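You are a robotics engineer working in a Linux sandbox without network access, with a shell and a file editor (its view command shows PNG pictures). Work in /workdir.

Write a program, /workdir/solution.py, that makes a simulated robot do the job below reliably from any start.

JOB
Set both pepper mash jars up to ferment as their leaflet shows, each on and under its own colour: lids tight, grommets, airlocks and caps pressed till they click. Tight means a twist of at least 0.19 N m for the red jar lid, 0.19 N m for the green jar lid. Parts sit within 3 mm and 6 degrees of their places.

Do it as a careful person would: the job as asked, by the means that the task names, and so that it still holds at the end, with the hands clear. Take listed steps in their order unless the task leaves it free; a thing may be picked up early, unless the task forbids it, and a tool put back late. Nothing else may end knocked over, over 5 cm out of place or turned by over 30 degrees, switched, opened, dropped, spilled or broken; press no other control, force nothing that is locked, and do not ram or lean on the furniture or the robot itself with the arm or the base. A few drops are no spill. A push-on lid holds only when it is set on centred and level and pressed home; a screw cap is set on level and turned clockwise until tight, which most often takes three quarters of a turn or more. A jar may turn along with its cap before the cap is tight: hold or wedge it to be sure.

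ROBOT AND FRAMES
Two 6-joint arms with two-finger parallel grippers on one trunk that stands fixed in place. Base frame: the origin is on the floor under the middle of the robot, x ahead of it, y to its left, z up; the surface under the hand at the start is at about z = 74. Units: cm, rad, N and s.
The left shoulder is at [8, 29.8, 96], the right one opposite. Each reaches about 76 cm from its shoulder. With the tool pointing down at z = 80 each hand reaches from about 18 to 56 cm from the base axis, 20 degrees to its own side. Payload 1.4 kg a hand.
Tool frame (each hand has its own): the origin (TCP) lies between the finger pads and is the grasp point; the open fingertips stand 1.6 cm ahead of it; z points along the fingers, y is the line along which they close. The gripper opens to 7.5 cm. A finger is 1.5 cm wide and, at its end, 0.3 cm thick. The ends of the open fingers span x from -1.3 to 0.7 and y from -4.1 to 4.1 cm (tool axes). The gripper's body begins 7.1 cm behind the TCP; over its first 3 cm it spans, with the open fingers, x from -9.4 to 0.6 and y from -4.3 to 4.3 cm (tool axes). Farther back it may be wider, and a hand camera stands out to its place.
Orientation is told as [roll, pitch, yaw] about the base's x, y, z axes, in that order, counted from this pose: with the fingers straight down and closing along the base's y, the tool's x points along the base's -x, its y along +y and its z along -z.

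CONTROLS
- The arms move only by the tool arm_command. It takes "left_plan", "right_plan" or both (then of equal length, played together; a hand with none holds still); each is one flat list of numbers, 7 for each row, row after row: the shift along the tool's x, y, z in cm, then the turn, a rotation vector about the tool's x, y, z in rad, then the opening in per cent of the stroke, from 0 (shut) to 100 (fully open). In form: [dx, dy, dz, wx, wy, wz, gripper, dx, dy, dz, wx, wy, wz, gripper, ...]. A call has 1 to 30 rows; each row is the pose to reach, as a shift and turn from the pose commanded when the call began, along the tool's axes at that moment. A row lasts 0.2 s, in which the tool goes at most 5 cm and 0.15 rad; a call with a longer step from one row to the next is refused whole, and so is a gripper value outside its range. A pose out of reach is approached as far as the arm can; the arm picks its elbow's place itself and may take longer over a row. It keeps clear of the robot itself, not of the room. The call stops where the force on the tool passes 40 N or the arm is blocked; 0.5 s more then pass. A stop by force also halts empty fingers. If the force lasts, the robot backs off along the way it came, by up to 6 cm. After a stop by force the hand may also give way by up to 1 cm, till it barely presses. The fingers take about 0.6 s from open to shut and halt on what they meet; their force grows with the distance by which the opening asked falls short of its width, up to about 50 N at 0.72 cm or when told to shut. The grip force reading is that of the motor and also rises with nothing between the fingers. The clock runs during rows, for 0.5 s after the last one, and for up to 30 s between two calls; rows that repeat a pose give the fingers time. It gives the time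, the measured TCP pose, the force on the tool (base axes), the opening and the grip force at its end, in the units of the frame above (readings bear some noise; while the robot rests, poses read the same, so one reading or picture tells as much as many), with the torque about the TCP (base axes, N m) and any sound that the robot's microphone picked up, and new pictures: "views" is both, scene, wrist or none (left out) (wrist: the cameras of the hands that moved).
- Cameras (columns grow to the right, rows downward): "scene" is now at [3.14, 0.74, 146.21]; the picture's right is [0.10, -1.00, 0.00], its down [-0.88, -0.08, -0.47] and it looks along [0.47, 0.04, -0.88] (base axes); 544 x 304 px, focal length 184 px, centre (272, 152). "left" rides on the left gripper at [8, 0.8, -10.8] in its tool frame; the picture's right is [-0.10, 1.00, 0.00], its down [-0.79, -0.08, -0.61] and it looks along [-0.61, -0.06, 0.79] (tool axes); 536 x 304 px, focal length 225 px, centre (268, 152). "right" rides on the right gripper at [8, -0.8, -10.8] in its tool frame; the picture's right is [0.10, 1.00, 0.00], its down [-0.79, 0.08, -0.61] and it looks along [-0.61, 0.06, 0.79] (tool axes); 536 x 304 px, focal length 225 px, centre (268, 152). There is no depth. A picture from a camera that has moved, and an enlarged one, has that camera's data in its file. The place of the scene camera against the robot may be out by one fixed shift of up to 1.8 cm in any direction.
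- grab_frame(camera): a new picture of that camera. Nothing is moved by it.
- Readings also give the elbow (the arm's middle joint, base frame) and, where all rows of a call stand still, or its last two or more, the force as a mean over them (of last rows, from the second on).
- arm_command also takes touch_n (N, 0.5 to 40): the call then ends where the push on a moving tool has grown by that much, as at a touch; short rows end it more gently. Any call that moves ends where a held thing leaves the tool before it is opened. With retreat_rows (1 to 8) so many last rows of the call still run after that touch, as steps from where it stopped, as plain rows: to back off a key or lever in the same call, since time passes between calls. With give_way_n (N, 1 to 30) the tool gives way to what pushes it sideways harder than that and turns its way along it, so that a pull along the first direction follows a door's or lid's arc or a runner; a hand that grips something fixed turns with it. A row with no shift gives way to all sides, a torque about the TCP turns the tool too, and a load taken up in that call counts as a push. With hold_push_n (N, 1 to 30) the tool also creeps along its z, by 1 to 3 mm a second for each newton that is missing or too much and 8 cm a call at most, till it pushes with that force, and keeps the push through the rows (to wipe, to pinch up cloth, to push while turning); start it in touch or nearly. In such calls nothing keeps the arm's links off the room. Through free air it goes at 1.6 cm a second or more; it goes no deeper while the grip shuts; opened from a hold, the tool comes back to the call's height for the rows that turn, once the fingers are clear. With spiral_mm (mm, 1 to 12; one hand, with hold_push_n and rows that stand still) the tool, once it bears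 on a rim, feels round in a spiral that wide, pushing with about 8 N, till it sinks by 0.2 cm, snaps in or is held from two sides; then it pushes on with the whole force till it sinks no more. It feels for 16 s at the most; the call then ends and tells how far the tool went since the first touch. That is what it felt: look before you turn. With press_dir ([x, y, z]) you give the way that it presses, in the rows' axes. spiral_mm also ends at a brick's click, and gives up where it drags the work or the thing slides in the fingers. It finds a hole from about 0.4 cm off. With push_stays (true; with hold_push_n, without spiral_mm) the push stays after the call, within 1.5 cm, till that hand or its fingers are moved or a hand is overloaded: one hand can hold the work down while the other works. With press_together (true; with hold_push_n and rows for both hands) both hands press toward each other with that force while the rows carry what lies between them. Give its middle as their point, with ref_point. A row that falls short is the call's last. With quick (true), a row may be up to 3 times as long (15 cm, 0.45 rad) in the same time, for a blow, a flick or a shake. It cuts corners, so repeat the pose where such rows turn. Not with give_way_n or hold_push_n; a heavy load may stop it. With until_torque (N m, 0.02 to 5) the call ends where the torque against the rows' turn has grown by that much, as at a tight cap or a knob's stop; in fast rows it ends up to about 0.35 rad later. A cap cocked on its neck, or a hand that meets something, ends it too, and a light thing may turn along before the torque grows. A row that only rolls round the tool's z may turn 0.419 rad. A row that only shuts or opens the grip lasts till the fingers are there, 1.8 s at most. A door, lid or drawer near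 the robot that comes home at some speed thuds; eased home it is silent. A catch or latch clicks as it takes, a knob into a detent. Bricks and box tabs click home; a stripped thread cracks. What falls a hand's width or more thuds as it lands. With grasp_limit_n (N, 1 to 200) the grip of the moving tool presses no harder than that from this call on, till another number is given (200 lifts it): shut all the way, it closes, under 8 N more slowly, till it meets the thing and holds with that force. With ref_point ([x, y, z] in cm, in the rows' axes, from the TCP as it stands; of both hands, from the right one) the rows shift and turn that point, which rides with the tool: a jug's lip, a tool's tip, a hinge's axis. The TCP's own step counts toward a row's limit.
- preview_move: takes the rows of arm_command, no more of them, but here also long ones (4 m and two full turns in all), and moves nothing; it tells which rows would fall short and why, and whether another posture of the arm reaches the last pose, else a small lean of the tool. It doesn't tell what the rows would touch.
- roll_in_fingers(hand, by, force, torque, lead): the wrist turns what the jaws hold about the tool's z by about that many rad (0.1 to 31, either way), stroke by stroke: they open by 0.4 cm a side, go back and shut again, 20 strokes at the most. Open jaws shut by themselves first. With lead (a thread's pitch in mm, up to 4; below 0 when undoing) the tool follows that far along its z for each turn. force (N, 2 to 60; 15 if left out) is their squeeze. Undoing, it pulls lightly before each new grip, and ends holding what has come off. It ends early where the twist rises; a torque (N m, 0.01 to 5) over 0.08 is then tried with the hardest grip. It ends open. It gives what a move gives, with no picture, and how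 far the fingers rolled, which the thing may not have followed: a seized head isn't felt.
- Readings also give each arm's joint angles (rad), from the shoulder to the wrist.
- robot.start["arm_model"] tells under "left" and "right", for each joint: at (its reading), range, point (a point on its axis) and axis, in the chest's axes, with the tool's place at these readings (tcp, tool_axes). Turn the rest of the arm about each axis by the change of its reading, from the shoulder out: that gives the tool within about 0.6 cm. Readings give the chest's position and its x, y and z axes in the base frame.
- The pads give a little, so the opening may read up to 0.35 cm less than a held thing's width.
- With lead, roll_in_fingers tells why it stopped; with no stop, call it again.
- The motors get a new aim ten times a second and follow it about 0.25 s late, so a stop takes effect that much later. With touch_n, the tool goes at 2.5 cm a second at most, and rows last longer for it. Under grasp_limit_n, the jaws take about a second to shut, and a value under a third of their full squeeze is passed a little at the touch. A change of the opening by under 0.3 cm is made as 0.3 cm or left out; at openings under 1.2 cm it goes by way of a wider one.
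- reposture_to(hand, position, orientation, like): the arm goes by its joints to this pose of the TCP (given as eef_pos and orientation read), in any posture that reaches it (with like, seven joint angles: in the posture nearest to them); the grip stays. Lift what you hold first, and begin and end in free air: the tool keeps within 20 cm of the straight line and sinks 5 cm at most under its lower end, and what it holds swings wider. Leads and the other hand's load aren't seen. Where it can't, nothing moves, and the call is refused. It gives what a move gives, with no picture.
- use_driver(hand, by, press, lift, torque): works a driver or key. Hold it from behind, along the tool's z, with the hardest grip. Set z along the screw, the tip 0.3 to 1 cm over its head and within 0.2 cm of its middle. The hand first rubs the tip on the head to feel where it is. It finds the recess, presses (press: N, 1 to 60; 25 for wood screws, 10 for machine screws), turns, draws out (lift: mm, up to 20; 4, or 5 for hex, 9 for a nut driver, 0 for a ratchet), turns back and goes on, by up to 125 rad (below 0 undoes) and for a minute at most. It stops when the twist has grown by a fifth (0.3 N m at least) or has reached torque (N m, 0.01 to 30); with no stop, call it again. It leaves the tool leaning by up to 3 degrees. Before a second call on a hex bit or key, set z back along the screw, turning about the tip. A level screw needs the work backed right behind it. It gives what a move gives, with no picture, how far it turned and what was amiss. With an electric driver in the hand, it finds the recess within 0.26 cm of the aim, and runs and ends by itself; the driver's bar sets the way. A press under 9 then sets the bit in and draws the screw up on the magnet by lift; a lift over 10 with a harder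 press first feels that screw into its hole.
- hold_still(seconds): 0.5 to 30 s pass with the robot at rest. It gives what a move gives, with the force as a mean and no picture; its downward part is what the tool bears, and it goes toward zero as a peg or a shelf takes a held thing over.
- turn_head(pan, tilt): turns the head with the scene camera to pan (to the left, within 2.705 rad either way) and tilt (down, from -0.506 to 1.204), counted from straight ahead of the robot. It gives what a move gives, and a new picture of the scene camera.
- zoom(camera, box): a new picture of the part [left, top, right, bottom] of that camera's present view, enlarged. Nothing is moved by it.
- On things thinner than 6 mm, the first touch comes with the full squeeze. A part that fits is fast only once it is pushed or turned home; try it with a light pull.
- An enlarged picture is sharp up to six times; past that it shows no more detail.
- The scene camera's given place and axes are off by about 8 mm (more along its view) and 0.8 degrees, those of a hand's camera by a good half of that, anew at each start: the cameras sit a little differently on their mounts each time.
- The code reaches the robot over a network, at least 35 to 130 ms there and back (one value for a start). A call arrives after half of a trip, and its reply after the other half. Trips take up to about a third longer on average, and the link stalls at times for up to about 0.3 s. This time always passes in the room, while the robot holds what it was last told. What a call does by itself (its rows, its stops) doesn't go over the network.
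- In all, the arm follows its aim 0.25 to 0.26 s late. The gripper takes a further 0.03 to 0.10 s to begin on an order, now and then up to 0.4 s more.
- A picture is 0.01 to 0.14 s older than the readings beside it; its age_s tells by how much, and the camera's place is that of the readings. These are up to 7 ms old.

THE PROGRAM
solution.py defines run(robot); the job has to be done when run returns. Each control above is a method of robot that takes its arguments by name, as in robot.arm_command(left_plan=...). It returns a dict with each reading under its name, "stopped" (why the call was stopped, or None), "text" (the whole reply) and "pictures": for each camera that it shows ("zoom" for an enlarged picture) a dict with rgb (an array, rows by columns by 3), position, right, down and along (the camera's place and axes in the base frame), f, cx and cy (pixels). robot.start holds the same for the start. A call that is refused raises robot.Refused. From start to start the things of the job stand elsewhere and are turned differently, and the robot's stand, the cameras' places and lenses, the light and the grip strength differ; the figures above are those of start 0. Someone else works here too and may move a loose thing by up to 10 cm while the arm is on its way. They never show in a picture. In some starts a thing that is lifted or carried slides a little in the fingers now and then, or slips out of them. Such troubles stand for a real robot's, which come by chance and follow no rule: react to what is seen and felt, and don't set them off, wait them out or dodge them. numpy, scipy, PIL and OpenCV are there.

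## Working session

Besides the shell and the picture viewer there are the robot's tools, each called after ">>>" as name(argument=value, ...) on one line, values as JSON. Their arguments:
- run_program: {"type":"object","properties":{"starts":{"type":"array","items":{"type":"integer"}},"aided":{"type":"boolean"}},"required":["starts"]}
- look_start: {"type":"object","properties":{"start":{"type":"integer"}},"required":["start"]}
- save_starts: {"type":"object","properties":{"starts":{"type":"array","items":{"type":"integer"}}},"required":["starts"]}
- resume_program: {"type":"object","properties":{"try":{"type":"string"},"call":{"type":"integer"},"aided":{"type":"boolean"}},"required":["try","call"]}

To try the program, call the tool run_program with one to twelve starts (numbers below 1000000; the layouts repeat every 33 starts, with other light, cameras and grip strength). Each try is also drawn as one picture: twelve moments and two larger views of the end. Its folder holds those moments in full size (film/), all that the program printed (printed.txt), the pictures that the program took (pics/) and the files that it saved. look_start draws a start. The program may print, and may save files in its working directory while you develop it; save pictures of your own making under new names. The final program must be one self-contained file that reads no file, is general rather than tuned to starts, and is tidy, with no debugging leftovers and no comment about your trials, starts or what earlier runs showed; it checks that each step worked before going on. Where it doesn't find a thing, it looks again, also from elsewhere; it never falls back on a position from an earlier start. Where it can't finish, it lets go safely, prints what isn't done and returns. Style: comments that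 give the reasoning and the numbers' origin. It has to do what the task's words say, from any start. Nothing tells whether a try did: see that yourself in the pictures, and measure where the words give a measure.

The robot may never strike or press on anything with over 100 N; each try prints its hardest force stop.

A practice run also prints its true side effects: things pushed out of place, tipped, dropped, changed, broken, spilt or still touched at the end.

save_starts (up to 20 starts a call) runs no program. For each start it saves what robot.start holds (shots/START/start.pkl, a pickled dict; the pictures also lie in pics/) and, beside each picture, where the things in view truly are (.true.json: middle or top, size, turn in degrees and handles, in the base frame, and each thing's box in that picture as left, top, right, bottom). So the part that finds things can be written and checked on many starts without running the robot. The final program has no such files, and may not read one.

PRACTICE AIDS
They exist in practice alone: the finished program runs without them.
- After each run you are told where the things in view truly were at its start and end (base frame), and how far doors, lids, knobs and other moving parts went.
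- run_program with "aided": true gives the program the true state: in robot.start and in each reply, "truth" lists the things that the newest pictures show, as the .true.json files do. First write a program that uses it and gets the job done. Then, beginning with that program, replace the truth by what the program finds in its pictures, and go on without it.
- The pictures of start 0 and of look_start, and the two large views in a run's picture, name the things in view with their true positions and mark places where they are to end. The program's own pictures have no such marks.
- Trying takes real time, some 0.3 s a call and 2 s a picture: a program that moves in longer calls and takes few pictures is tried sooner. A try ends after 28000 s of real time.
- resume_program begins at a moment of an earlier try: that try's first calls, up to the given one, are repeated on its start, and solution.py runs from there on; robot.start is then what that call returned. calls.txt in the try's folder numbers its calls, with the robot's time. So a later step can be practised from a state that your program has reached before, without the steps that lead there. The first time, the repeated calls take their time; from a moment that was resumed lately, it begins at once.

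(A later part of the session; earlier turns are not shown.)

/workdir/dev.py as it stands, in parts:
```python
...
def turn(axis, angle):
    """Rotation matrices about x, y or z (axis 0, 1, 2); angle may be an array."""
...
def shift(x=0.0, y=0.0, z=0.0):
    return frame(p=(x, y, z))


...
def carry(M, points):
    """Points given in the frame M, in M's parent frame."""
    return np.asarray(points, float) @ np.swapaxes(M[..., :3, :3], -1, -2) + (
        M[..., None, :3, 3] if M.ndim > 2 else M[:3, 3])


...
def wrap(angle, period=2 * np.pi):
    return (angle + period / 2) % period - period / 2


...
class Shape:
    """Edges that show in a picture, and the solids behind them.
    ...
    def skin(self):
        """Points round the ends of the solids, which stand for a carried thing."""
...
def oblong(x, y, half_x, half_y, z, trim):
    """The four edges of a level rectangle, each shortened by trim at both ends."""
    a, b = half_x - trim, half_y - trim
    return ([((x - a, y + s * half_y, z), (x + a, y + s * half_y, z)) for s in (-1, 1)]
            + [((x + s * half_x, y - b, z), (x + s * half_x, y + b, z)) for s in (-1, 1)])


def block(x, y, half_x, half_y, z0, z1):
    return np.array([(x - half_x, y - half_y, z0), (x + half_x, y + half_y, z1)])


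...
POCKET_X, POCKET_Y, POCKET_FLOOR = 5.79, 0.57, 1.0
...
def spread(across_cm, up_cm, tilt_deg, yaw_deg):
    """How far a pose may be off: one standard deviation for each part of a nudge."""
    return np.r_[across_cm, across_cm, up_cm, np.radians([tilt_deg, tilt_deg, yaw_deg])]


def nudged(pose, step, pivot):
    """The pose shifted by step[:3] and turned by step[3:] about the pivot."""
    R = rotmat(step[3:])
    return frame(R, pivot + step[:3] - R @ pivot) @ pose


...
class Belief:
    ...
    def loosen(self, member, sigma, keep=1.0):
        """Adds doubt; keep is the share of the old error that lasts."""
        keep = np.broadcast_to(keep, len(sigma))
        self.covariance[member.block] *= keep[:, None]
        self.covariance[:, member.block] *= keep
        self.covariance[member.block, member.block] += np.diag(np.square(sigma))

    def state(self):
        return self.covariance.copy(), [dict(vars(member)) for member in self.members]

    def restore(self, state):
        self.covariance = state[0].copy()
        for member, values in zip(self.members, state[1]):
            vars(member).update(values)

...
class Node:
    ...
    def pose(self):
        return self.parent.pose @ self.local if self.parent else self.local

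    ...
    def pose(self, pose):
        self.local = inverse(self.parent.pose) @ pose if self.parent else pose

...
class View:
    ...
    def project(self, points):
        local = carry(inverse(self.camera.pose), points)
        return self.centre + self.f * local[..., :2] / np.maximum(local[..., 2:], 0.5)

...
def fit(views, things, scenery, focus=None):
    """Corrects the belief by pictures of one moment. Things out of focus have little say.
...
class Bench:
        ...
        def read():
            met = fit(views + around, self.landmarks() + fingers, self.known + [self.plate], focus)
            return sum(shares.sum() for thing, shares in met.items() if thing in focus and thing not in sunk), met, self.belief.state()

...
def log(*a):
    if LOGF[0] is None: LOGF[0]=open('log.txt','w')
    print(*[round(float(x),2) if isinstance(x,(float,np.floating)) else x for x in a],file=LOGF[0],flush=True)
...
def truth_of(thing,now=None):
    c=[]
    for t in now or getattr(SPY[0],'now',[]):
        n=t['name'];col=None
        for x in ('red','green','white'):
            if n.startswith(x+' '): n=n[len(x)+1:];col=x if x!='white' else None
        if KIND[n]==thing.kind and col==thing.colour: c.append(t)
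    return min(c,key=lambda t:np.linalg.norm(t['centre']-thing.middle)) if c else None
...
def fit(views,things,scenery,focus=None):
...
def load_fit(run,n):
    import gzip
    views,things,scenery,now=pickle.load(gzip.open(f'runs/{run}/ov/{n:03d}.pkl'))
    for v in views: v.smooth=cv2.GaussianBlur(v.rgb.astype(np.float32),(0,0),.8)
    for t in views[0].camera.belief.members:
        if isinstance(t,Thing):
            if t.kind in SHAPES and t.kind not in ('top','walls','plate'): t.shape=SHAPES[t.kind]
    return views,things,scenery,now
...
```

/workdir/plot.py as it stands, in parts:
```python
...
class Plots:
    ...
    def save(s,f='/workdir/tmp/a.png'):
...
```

View /workdir/tmp/a.png

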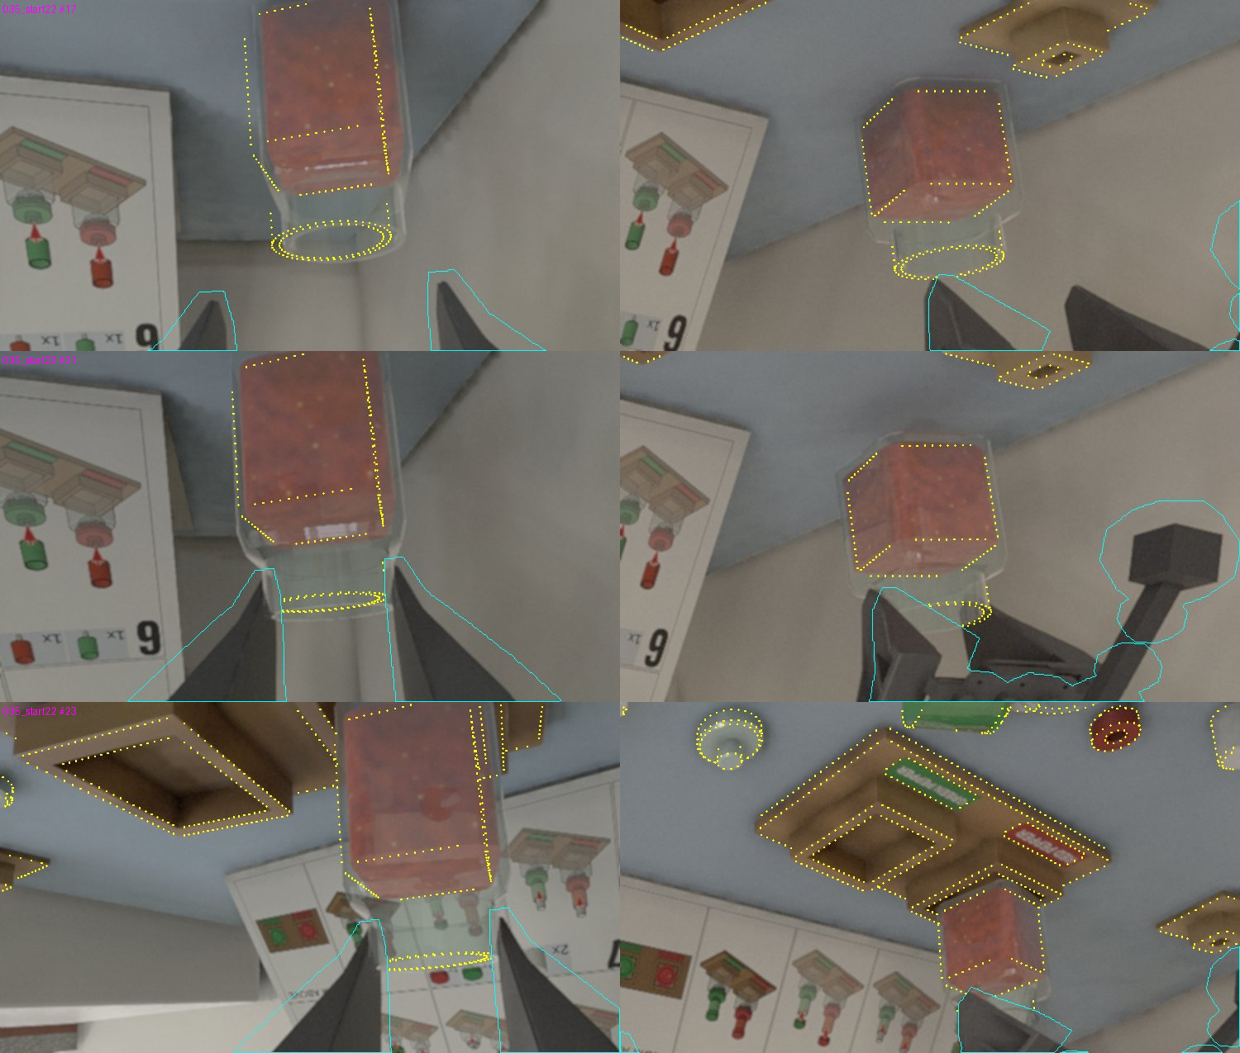

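```bash
cd /workdir && cat > tmp/y3.py <<'EOF'
from dev import *
import sys
# big crops of jars
ims=[]
for run,n,vi,col in (('035_start22',17,1,'red'),('034_start20',24,1,'red'),('034_start20',51,0,'green'),('034_start20',51,1,'green'),('034_start23',17,0,'red'),('034_start23',17,1,'red')):
    views,things,scenery,now=load_fit(run,n);j=[t for t in things if t.name==col+' jar'][0];v=views[vi]
    px=v.project(carry(j.pose,j.shape.skin()));c=(px.min(0)+px.max(0))/2;h=np.ptp(px,axis=0).max()*.6
    im=Image.fromarray((255*(v.rgb/255.)**.6).astype(np.uint8)).transform((420,420),Image.EXTENT,(c[0]-h,c[1]-h,c[0]+h,c[1]+h),Image.BICUBIC);ims.append(im)
o=Image.new('RGB',(1260,840))
for k,i in enumerate(ims): o.paste(i,(k%3*420,k//3*420))
o.save('tmp/a.png')
EOF
./py tmp/y3.py
```

```text
(no output)
```

View /workdir/tmp/a.png

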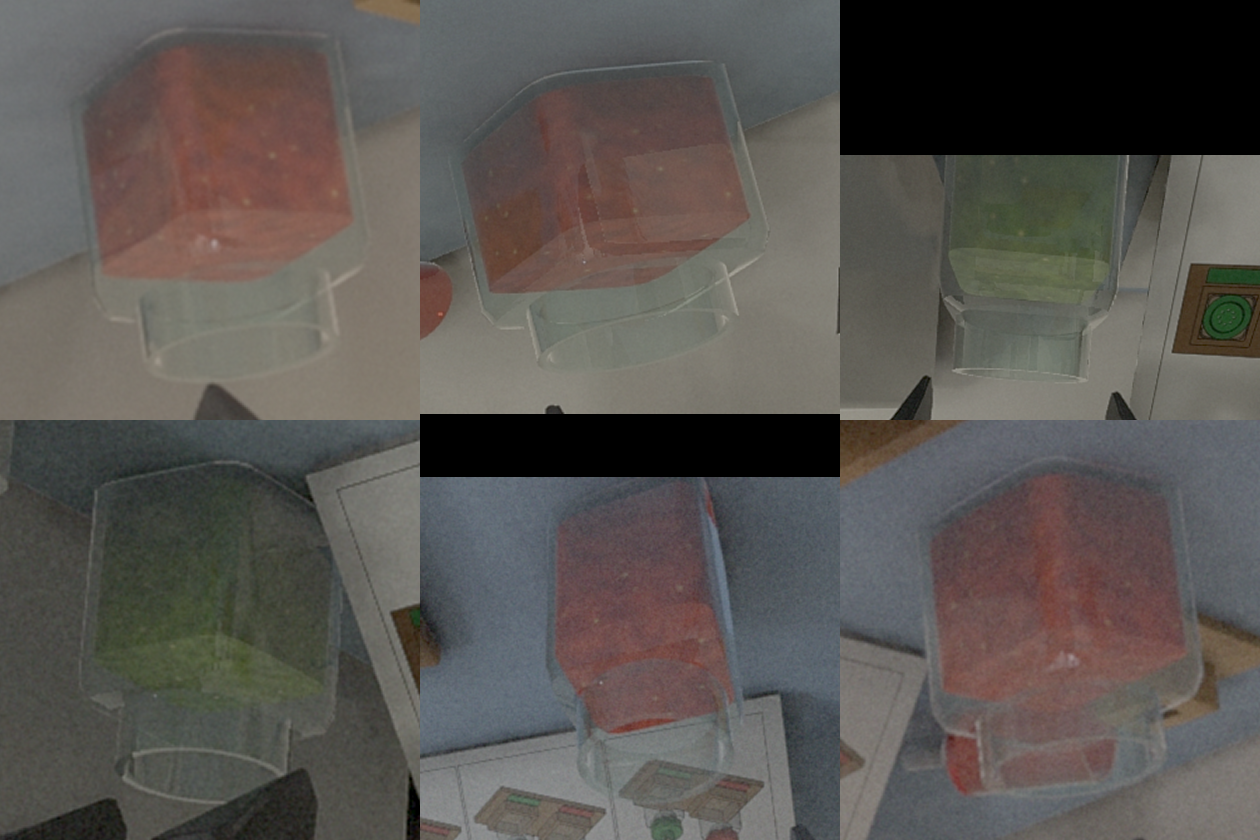

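```bash
cd /workdir && cat > tmp/y4.py <<'EOF'
# collects jar looks: held over the pocket, and loose before the pick
import glob,re,pickle
o=[]
for f in sorted(glob.glob('runs/03[0-5]_start*/log.txt')):
    run=f.split('/')[1];cur=None;k=0
    for l in open(f):
        m=re.match(r'== (\w+) (\w+)',l)
        if m: cur=m[1] if m[2]=='jar' else None;k=0
        m=re.match(r'  pick (\w+) jar.*#(\d+)',l)
        if m and cur: o.append((run,int(m[2])+1,cur,'loose'));k=0
        m=re.match(r'  look .*true.* z (\S+) tilt \S+ #(\d+)',l)
        if m and cur and float(m[1])>2.9:
            k+=1
            if k==2: o.append((run,int(m[2]),cur,'held'))
print(len(o),sum(x[3]=='held' for x in o));pickle.dump(o,open('tmp/jarset.pkl','wb'))
EOF
./py tmp/y4.py; cat > tmp/y5.py <<'EOF'
import dev
from dev import *
import sys
from multiprocessing import Pool
S=pickle.load(open('tmp/jarset.pkl','rb'))
def yaw(P): return np.degrees(np.arctan2(P[1,0],P[0,0]))
def jar(glass=False,blur=.12,neck=True,gr=1.0,gw=2.8,base=False):
    b=[(2.39,7.6,9.1)]+[(0.72,0.8,5.6,x,y) for x in (-1.82,1.82) for y in (-1.82,1.82)]
    l=oblong(0,0,2.54,2.54,5.72,0.7)+oblong(0,0,2.54,2.54,0.43,0.7)
    if glass: b+=[(gr,0.8,6.4,x,y) for x in (-gw+gr,gw-gr) for y in (-gw+gr,gw-gr)]
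    if base: l+=oblong(0,0,gw,gw,0.05,1.0)
    return Shape(rings=[(2.42,9.1),(2.12,9.1)],barrels=b,lines=l,drums=[(2.42,7.0,9.15)],boxes=[block(0,0,2.8,2.8,0,7.2)],blur=blur,filling=[block(0,0,x,y,0.43,5.72) for x,y in ((2.53,1.85),(2.32,2.32),(1.85,2.53))])
exec(open(sys.argv[1]).read())
def job(a):
    i,(run,n,col,kind)=a
    try: views,things,scenery,now=load_fit(run,n)
    except Exception: return None
    j=[t for t in things if t.name==col+' jar'];st=[t for t in scenery if t.kind=='stand']
    if not j or not st: return None
    j,st=j[0],st[0];t,ts=truth_of(j,now),truth_of(st,now);B=j.belief
    if not t or not ts or (kind=='loose' and np.linalg.norm((j.middle-st.middle-t['centre']+ts['centre'])[:2])>1.5): return None
    c=shift(POCKET_X*(1 if col=='green' else -1),POCKET_Y)[:3,3];rng=np.random.default_rng(i);out=[]
    ty=t['yaw']-ts['yaw']+yaw(st.pose)
    def err():
        e=(j.middle-carry(st.pose,c))-(np.array(t['centre'])-ts['centre']-turn(2,np.radians(ts['yaw']))@c)
        return np.r_[e[:2],j.pose[2,3]-st.pose[2,3]-t['foot_top_z'][0]+74,wrap(yaw(j.pose)-yaw(st.pose)-t['yaw']+ts['yaw'],90)]
    e=err();d=rng.normal(size=4)*[.2,.2,.1*(kind=='held'),4];w=np.r_[d[:3]-e[:3]*(kind=='held'),0,0,np.radians(d[3]-e[3])]
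    j.pose=nudged(j.pose,w,j.middle);B.loosen(j,np.r_[.2,.2,.2,np.radians([3,3,3])] if kind=='held' else spread(.2,0,0,4));s0=B.state();out.append(np.r_[err(),0])
    for name,f in VAR.items():
        B.restore(s0);f(j)
        for _ in range(2): m=fit(views,[j,st],scenery,{j,st})
        out.append(np.r_[err(),m.get(j,np.zeros(1)).max()])
    return kind,col,np.array(out)
with Pool(2) as p: R=[r for r in p.map(job,list(enumerate(S))[::int(sys.argv[2])]) if r]
for kind in ('held','loose'):
  for col in ('red','green'):
    E=np.array([r[2] for r in R if r[:2]==(kind,col)]);print(kind,col,len(E))
    for k,name in enumerate(['prior']+list(VAR)):
        e=E[:,k];r=np.hypot(e[:,0],e[:,1])
        print('   %-12s'%name,('xy rms %.2f p90 %.2f z %.2f±%.2f'%(np.sqrt((r**2).mean()),np.percentile(r,90),e[:,2].mean(),e[:,2].std()) if kind=='held' else ''),'yaw rms %.1f p90 %.1f'%(np.sqrt((e[:,3]**2).mean()),np.percentile(abs(e[:,3]),90)),'met %.2f'%e[:,4].mean())
EOF
cat > tmp/v1.py <<'EOF'
def V(**k):
    s=jar(**k)
    def f(j): j.shape=s
    return f
VAR={'now':V(),'blur.05':V(blur=.05),'glass':V(glass=True),'glass.05':V(glass=True,blur=.05),'gl+base':V(glass=True,base=True,blur=.05)}
EOF
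time ./py tmp/y5.py tmp/v1.py 1
```

```text
173 81
held red 41
   prior        xy rms 0.28 p90 0.43 z 0.01±0.09 yaw rms 4.7 p90 7.2 met 0.00
   now          xy rms 0.17 p90 0.27 z 0.06±0.08 yaw rms 4.2 p90 6.7 met 0.64
   blur.05      xy rms 0.12 p90 0.20 z 0.09±0.08 yaw rms 2.8 p90 4.1 met 0.70
   glass        xy rms 0.18 p90 0.31 z 0.05±0.07 yaw rms 4.3 p90 6.7 met 0.53
   glass.05     xy rms 0.12 p90 0.19 z 0.08±0.06 yaw rms 3.1 p90 3.9 met 0.59
   gl+base      xy rms 0.11 p90 0.18 z 0.07±0.06 yaw rms 2.8 p90 3.3 met 0.61
held green 40
   prior        xy rms 0.32 p90 0.45 z 0.00±0.11 yaw rms 3.7 p90 6.1 met 0.00
   now          xy rms 0.19 p90 0.30 z 0.05±0.08 yaw rms 3.4 p90 5.4 met 0.57
   blur.05      xy rms 0.15 p90 0.21 z 0.10±0.09 yaw rms 2.2 p90 3.6 met 0.66
   glass        xy rms 0.20 p90 0.27 z 0.04±0.07 yaw rms 3.5 p90 5.5 met 0.48
   glass.05     xy rms 0.15 p90 0.21 z 0.10±0.09 yaw rms 2.7 p90 4.9 met 0.57
   gl+base      xy rms 0.15 p90 0.21 z 0.09±0.08 yaw rms 2.2 p90 3.4 met 0.59
loose red 47
   prior         yaw rms 3.8 p90 6.2 met 0.00
   now           yaw rms 3.1 p90 4.8 met 0.47
   blur.05       yaw rms 2.4 p90 3.9 met 0.55
   glass         yaw rms 3.0 p90 4.5 met 0.45
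   glass.05      yaw rms 2.4 p90 3.8 met 0.53
   gl+base       yaw rms 2.3 p90 3.7 met 0.54
loose green 41
   prior         yaw rms 4.0 p90 6.7 met 0.00
   now           yaw rms 3.9 p90 6.6 met 0.48
   blur.05       yaw rms 2.4 p90 4.6 met 0.58
   glass         yaw rms 3.5 p90 6.0 met 0.45
   glass.05      yaw rms 2.2 p90 3.4 met 0.54
   gl+base       yaw rms 2.1 p90 3.0 met 0.54
real	2m44.914s
user	5m22.791s
sys	0m1.550s
```

```bash
cd /workdir && ls && wc -l src/*.py && cat src/k_fit.py
```

```text
base0.py
bp.py
dev.py
ex.sh
final.sh
kin.py
kin0.py
lay.py
mk.sh
mock.py
mont.py
old
ov.py
pics
plot.py
py
rect.py
runs
shots
solution.py
src
start0
tmp
    13 src/a_head.py
   142 src/b_kin.py
   117 src/c_shapes.py
   134 src/d_belief.py
   309 src/e_vision.py
   163 src/f_survey.py
   257 src/g_hand.py
   317 src/h_bench.py
   165 src/i_grips.py
   208 src/j_job.py
   312 src/k_fit.py
    74 src/l_run.py
  2211 total


# ---------------------------------------------------------------------------
# Fitting a part
# ---------------------------------------------------------------------------

# The leaflet's steps: the part, what it goes on, and heights of its bottom over that thing's
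# bottom, measured in pictures: where it first can touch, under which it surely has gone in,
# to which it is lowered, and where it is home.
STEPS = [("jar", "stand", 3.15, 2.65, 1.1, 1.2), ("weight", "jar", 9.15, 8.65, 6.1, 5.9),
         ("lid", "jar", 9.15, 8.8, 8.6, 7.8), ("grommet", "lid", 1.73, 1.55, 1.25, 1.31),
         ("airlock", "grommet", 1.5, 0.9, -0.2, -0.15), ("bell", "airlock", 6.7, 6.2, 5.2, 3.1),
         ("cap", "airlock", 6.7, 6.35, 5.9, 5.85)]
# For parts that are sunk into a mouth: how far from its axis the outline of the opened fingers
# may be, and how far over its rim the rest of them is to stay.
BORE = {"weight": (2.2, 0.0), "bell": (1.3, 0.7)}
PLAY = {"jar": 0.1, "weight": 0.5, "bell": 0.15}  # how far a part that is home can be off its seat's axis
# Where a part is tried in turn, in cm from where the pictures put its seat. A jar is also turned,
# since pictures tell its turn to 2 degrees or so and its pocket allows no more.
PECKS = [(0, 0)] * 2 + [(r * np.cos(2.4 * i), r * np.sin(2.4 * i)) for i, r in enumerate(np.linspace(0.1, 0.3, 11))]
JAR_PECKS = [(0, 0)] * 4 + PECKS[:-4]
JAR_TURNS = np.radians([0, 3.5, -3.5, 0, 7, -7, 0, 2.5, -2.5, 0, 2.5, -2.5, 0])
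LET_SINK = 0.45  # how far the fingers open in a mouth
FINGERTIPS = Grip(1.3, 0, 1.52)  # on a grommet or a cap; this far apart they stand beside the grommet's hole
PUSHES = (8, 17, 22, 27, 32)  # N; the fits click at 20 N at the most
# The twist is read from the motors. A lid that runs free reads 0.08 to 0.2 N m, mostly friction
# of the joints, so a reading that has grown by 0.3 N m is well over the 0.19 N m that are asked for.
FREE_TWIST, RISE, TIGHT = 0.14, 0.11, 0.3


class Seat:
    """The place of one part."""

    def __init__(self, colour, under, kind, mouth, inside, release, home):
        self.colour, self.under, self.kind = colour, under, kind
        self.mouth, self.inside, self.release, self.home = mouth, inside, release, home
        self.centre = shift(POCKET_X * (1 if colour == "green" else -1), POCKET_Y) if kind == "jar" else np.eye(4)
        self.part, self.failures = None, 0
        self.fast = self.done = False  # fast: the part has clicked in or is on its thread

    @property
    def host(self):
        return self.under.part if isinstance(self.under, Seat) else self.under

    def at(self, height):
        return self.host.pose @ self.centre @ frame(p=np.multiply.outer(height, UP))

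    def miss(self):
        """The part's distance from the seat's axis, its height in the host, and its tilt in degrees."""
        pose = inverse(self.at(0)) @ self.part.pose
        return np.hypot(*pose[:2, 3]), pose[2, 3], np.degrees(np.arccos(min(pose[2, 2], 1.0)))

    def has_taken(self):
        """Whether the part is far enough in to be left there."""
        off, height, tilt = self.miss()
        return self.fast or (off < 0.35 + PLAY.get(self.kind, 0) and height < self.inside + 0.15 and tilt < 12)

    def is_home(self):
        """A part that is down in its seat is upright and centred by it, so its height tells most."""
        off, height, tilt = self.miss()
        return abs(height - self.home) < (0.4 if self.kind == "lid" else 0.6) and off < 0.7 and tilt < 10

    def settle(self, height, doubt=0.02):
        """A part that is in stands upright on the seat's axis, more exactly than a picture can tell."""
        own, play = inverse(self.at(0)) @ self.part.pose, PLAY.get(self.kind, 0.01)
        yaw = np.arctan2(own[1, 0], own[0, 0])
        if self.kind == "jar":  # square to its pocket
            yaw, own[:2, 3] = yaw - wrap(yaw, np.pi / 2), 0.6 * own[:2, 3]
        own = frame(turn(2, yaw), np.r_[np.clip(own[:2, 3], -play, play), height])
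        self.part.put(self.host, self.at(0) @ own, spread(0.6 * min(play, 0.15), doubt, 0.05, 1.0))


class Fitting:
    """One hand at work at a seat."""

    def __init__(self, bench, seat):
        self.bench, self.seat, self.stack = bench, seat, bench.stack(seat.host)
        self.hand = self.hold = None  # the tool's pose in the part's frame
        self.spin = self.stroke = 0.0
        self.jar = seat
        while self.jar.kind != "jar":
            self.jar = self.jar.under

    def tool(self, height, turned=0.0):
        """The tool's pose with the part at that height, and turned clockwise by so much."""
        return spun(self.seat.at(height), self.spin - turned) @ self.hold

    @property
    def bottom(self):
        return inverse(self.hold)[:3, 3]

    @property
    def height(self):
        return carry(inverse(self.seat.at(0)) @ self.hand.pose, self.bottom)[2]

    def look(self, wide=False):
        part = self.seat.part
        met = see(self.bench, self.hand, part, self.seat.host, wide=wide)
        if self.hand.held:
            self.hold = inverse(part.local)
        return met

    def shaken(self):
        """After a touch, the part may have slid in the fingers, the jar in its pocket and the stand on the table."""
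        self.bench.belief.loosen(self.stack[0], spread(0.04, 0, 0, 0.3))
        if self.hand.held:
            self.bench.belief.loosen(self.seat.part, SLIDE / 2)
        if self.jar.done:
            self.jar.settle(self.jar.home)

    def choose_spin(self, opening):
        seat = self.seat
        spins = np.arange(4) * np.pi / 2 if seat.kind == "jar" else SPINS
        score = np.minimum(*[ease(self.bench, self.hand, spun(seat.at(height), spins) @ self.hold, opening, self.stack + [seat.part])
                             for height in (seat.release, seat.mouth + 1.5)])
        if seat.kind == "lid":  # as long a stroke as the arm makes with ease
            strokes = np.minimum.accumulate([np.roll(score, steps) for steps in range(19)])
            steps = max(np.count_nonzero(strokes.max(1) > 0.45) - 1, 4)
            score, self.stroke = strokes[steps], steps * SPINS[1]
        if score.max() <= 0:
            raise Trouble(f"the hand can't get at the place of the {seat.part.name}")
        self.spin = spins[np.argmax(score)]

    def lowest(self):
        """How low the part can be taken. The fingers must keep off the rim of a mouth, also as they open."""
        seat = self.seat
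        if seat.kind not in BORE:
            return seat.release
        slices = finger_points(self.hand.grasp.width + LET_SINK)
        fingers = carry(self.hold, np.linspace(slices[:, :-1], slices[:, 1:], 8).reshape(-1, 3))
        radius, over = BORE[seat.kind]
        return max(seat.release, seat.mouth + over - fingers[np.hypot(*fingers[:, :2].T) > radius, 2].min())

    def take_aim(self, height, over, aside=(0, 0), within=0.05):
        """Hovers over the height till a picture shows that nothing is left to correct."""
        for _ in range(3):
            self.look()
            if not self.hand.take_aim(shift(*aside) @ self.tool(height), self.bottom, over, within):
                break

    def bring(self):
        """Fetches the part and lowers it into the mouth. If it stays on the rim, it is lifted and aimed anew."""
        bench, seat = self.bench, self.seat
        hand = self.hand = fetch(bench, seat)
        for either in bench.hands:
            either.sounds = ""
        seat.part, self.hold = hand.held, inverse(hand.held.local)
        self.choose_spin(hand.grasp.opening)
        bench.travel(hand, self.tool(seat.mouth + 1.6))
        self.shaken()
        bench.belief.loosen(seat.part, SLIDE)
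        self.look(wide=True)
        # The shoulder lowers it on an arc. A lid has play, but jolts the jar if it meets the thread off centre.
        narrowest = seat.inside if seat.kind == "lid" else seat.mouth
        for aside, self.spin in zip(JAR_PECKS if seat.kind == "jar" else PECKS, self.spin + JAR_TURNS * (seat.kind == "jar")):
            hand.glide(self.tool(seat.mouth + 0.6), speed=3)
            self.take_aim(narrowest, seat.mouth + 0.6 - narrowest, aside, 0.05 if seat.kind in ("grommet", "jar") else 0.07)
            hand.sink(self.bottom, seat.at(max(seat.inside - 0.4, seat.release))[2, 3], within=0.12)
            if seat.kind == "airlock":  # its stem is a tight fit all the way
                self.push(PUSHES[0])
            if self.height < seat.inside:
                break
            self.shaken()
        else:
            if seat.kind != "grommet":  # which finds its hole from this near once it is free
                raise Trouble(f"the {seat.part.name} doesn't go in")
        hand.load = 0.0
        if seat.kind == "weight":
            self.centre()
        elif self.height > self.lowest() + 0.2 and seat.kind != "airlock":
            hand.glide(self.tool(self.lowest()), speed=1.5)

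    def centre(self):
        """Holds the weight low in the jar and on its axis. It has 6 mm of play there, so only the aim
        centres it, and a fall of more than 5 mm bounces it aside by up to 3 mm."""
        hand, seat = self.hand, self.seat
        for attempt in range(12):
            if attempt % 4:
                hand.trim(self.bottom, seat.at(self.lowest())[:3, 3])
            else:
                hand.glide(self.tool(self.lowest() + 0.15), speed=1.5)
            self.look()
            off, height, _ = seat.miss()
            if off < 0.06 + 0.01 * attempt and height < self.lowest() + 0.12 + 0.02 * attempt:
                return
            if attempt % 4 == 3:  # it may be rubbing on the glass, so it comes down anew
                hand.glide(self.tool(height + 0.7), speed=1.5)
        hand.glide(self.tool(seat.mouth + 0.6), speed=1.5)
        raise Trouble(f"the {seat.part.name} doesn't come to the middle")

    def return_to(self, grip, opening):
        """Brings empty fingers to where they hold or press the part in the seat."""
        bench, seat = self.bench, self.seat
        score = np.array([seat_ease(bench, hand, grip, seat) * (1 + 0.5 * (hand is self.hand)) for hand in bench.hands])
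        side, lean, _ = np.unravel_index(np.argmax(score), score.shape)
        hand = self.hand = bench.hands[side]
        self.hold, hand.opening = grip.holds[lean], opening
        self.choose_spin(opening)
        bench.make_way(hand)
        bench.travel(hand, self.tool(seat.miss()[1] + 1.1))
        self.look(wide=True)
        height = seat.miss()[1]
        hand.take_aim(self.tool(height), self.bottom, 0.8, within=0.08)
        hand.sink(self.bottom, seat.at(height)[2, 3], within=0.15)

    def take_hold(self):
        """Shuts the fingers on the part in the seat, which is round, so its turn can be set at will."""
        part = self.seat.part
        part.pose = spun(frame(self.seat.at(0)[:3, :3], part.pose[:3, 3]), self.spin)
        close_on(self.hand, part, STANDING[part.kind][0])
        self.hold = inverse(part.local)

    def push(self, force):
        """Presses down and lets up in one call, since a call that ends pressed counts as blocked."""
        share = np.array([0.2, 0.4, 0.6, 0.8, 1, 1, 1, 1, 0.75, 0.5, 0.25, 0])
        start = self.height
        heights = start + (min(start, self.seat.home) - 0.15 - start) * np.maximum.accumulate(share)
        try:
            self.hand.follow(self.hand.reach(self.tool(heights))[0], push=force * share, at=self.bottom)
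        except Overload:
            pass  # the arm has given all that it can in this posture
        self.shaken()

    def press_home(self):
        for force in PUSHES:
            self.push(force)
            self.seat.fast |= any("snap" in hand.sounds for hand in self.bench.hands)
            if self.seat.fast:
                return
        raise Trouble(f"the {self.seat.part.name} hasn't clicked")

    def twist(self):
        hand = self.hand
        return (hand.moment + np.cross(hand.pose[:3, 3] - self.seat.part.middle, hand.force) / 100)[2]

    def screw(self):
        """Turns the lid in small steps till it is tight. The pocket holds the square jar,
        and a push of 8 N keeps the lid on its thread and the stand on the table."""
        hand, hold = self.hand, self.hold
        turned, strained, free = 0.0, 0.0, [FREE_TWIST] * 3
        self.seat.fast = True
        hand.follow(np.tile(hand.angles, (4, 1)), push=np.array([1.5, 3, 4.5, 6]), at=self.bottom)  # a jolt would shift the weight
        while len(free) < 130:  # three turns
            if turned > self.stroke - 0.03:
                self.release()
                self.look()
                self.hold, back = hold, np.linspace(turned, 0, int(turned / 0.13) + 2)
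                hand.follow(hand.reach(self.tool(self.seat.miss()[1], back))[0])
                self.take_hold()
                turned = 0.0
            step = min(0.05 if strained else 0.14, self.stroke - turned)
            hand.follow(hand.reach(self.tool(self.height, turned + step * np.array([0.5, 1.0])))[0], push=8, at=self.bottom)
            turned += step
            rise = self.twist() - np.median(free)
            if rise < RISE:
                free.append(self.twist())
            strained = strained + step if rise > RISE or (strained and turned < 0.2) else 0.0
            # If the twist stays up without growing, the stand has begun to slide round.
            if rise > TIGHT or (strained > 0.5 and rise > 0.2):
                return
            if strained > 0.8:
                break
        raise Trouble(f"the {self.seat.part.name} doesn't get tight")

    def release(self):
        hand, seat = self.hand, self.seat
        if seat.kind == "lid":
            hand.follow(np.tile(hand.angles, (2, 1)), push=np.array([4, 0]), at=self.bottom)
            let_go(hand, seat.host, np.zeros(6), by=2)
            seat.settle(seat.miss()[1], doubt=0.15)
            self.bench.belief.loosen(self.stack[0], spread(0.1, 0, 0, 1))
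        elif seat.kind in BORE:  # the part sinks home by itself
            let_go(hand, seat.host, np.zeros(6), by=LET_SINK)
            seat.settle(seat.home, doubt=0.2)
            hand.glide(shift(z=2.5) @ hand.pose, speed=2.5)
        else:
            let_go(hand, seat.host, spread(0.08, 0.15, 2, 1))
        self.shaken()

    def check(self):
        seat = self.seat
        if self.hand:
            withdraw(self.hand)
            self.look()
        else:
            inspect(self.bench, seat.part)
        if not seat.is_home():
            raise Trouble(f"the {seat.part.name} doesn't sit right")
        seat.settle(seat.miss()[1] if seat.kind in ("lid", "cap") else seat.home, doubt=0.04)
        seat.done = True


def fit_part(bench, seat):
    """Does one step of the leaflet for one jar, or finishes it after a try that broke off."""
    work, kind = Fitting(bench, seat), seat.kind
    if not (seat.part in bench.known and seat.has_taken()) or (kind in PLAY and not seat.is_home()):
        work.bring()
    elif kind in ("lid", "airlock"):
        work.return_to(STANDING[kind][0], STANDING[kind][0].opening)
        work.take_hold()
    if kind == "lid":
        work.screw()
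    elif kind == "airlock":
        work.press_home()
    if work.hand:
        work.release()
    if kind in ("grommet", "cap"):
        if work.hand:
            withdraw(work.hand)
        work.return_to(FINGERTIPS, FINGERTIPS.width)
        work.press_home()
    work.check()
```

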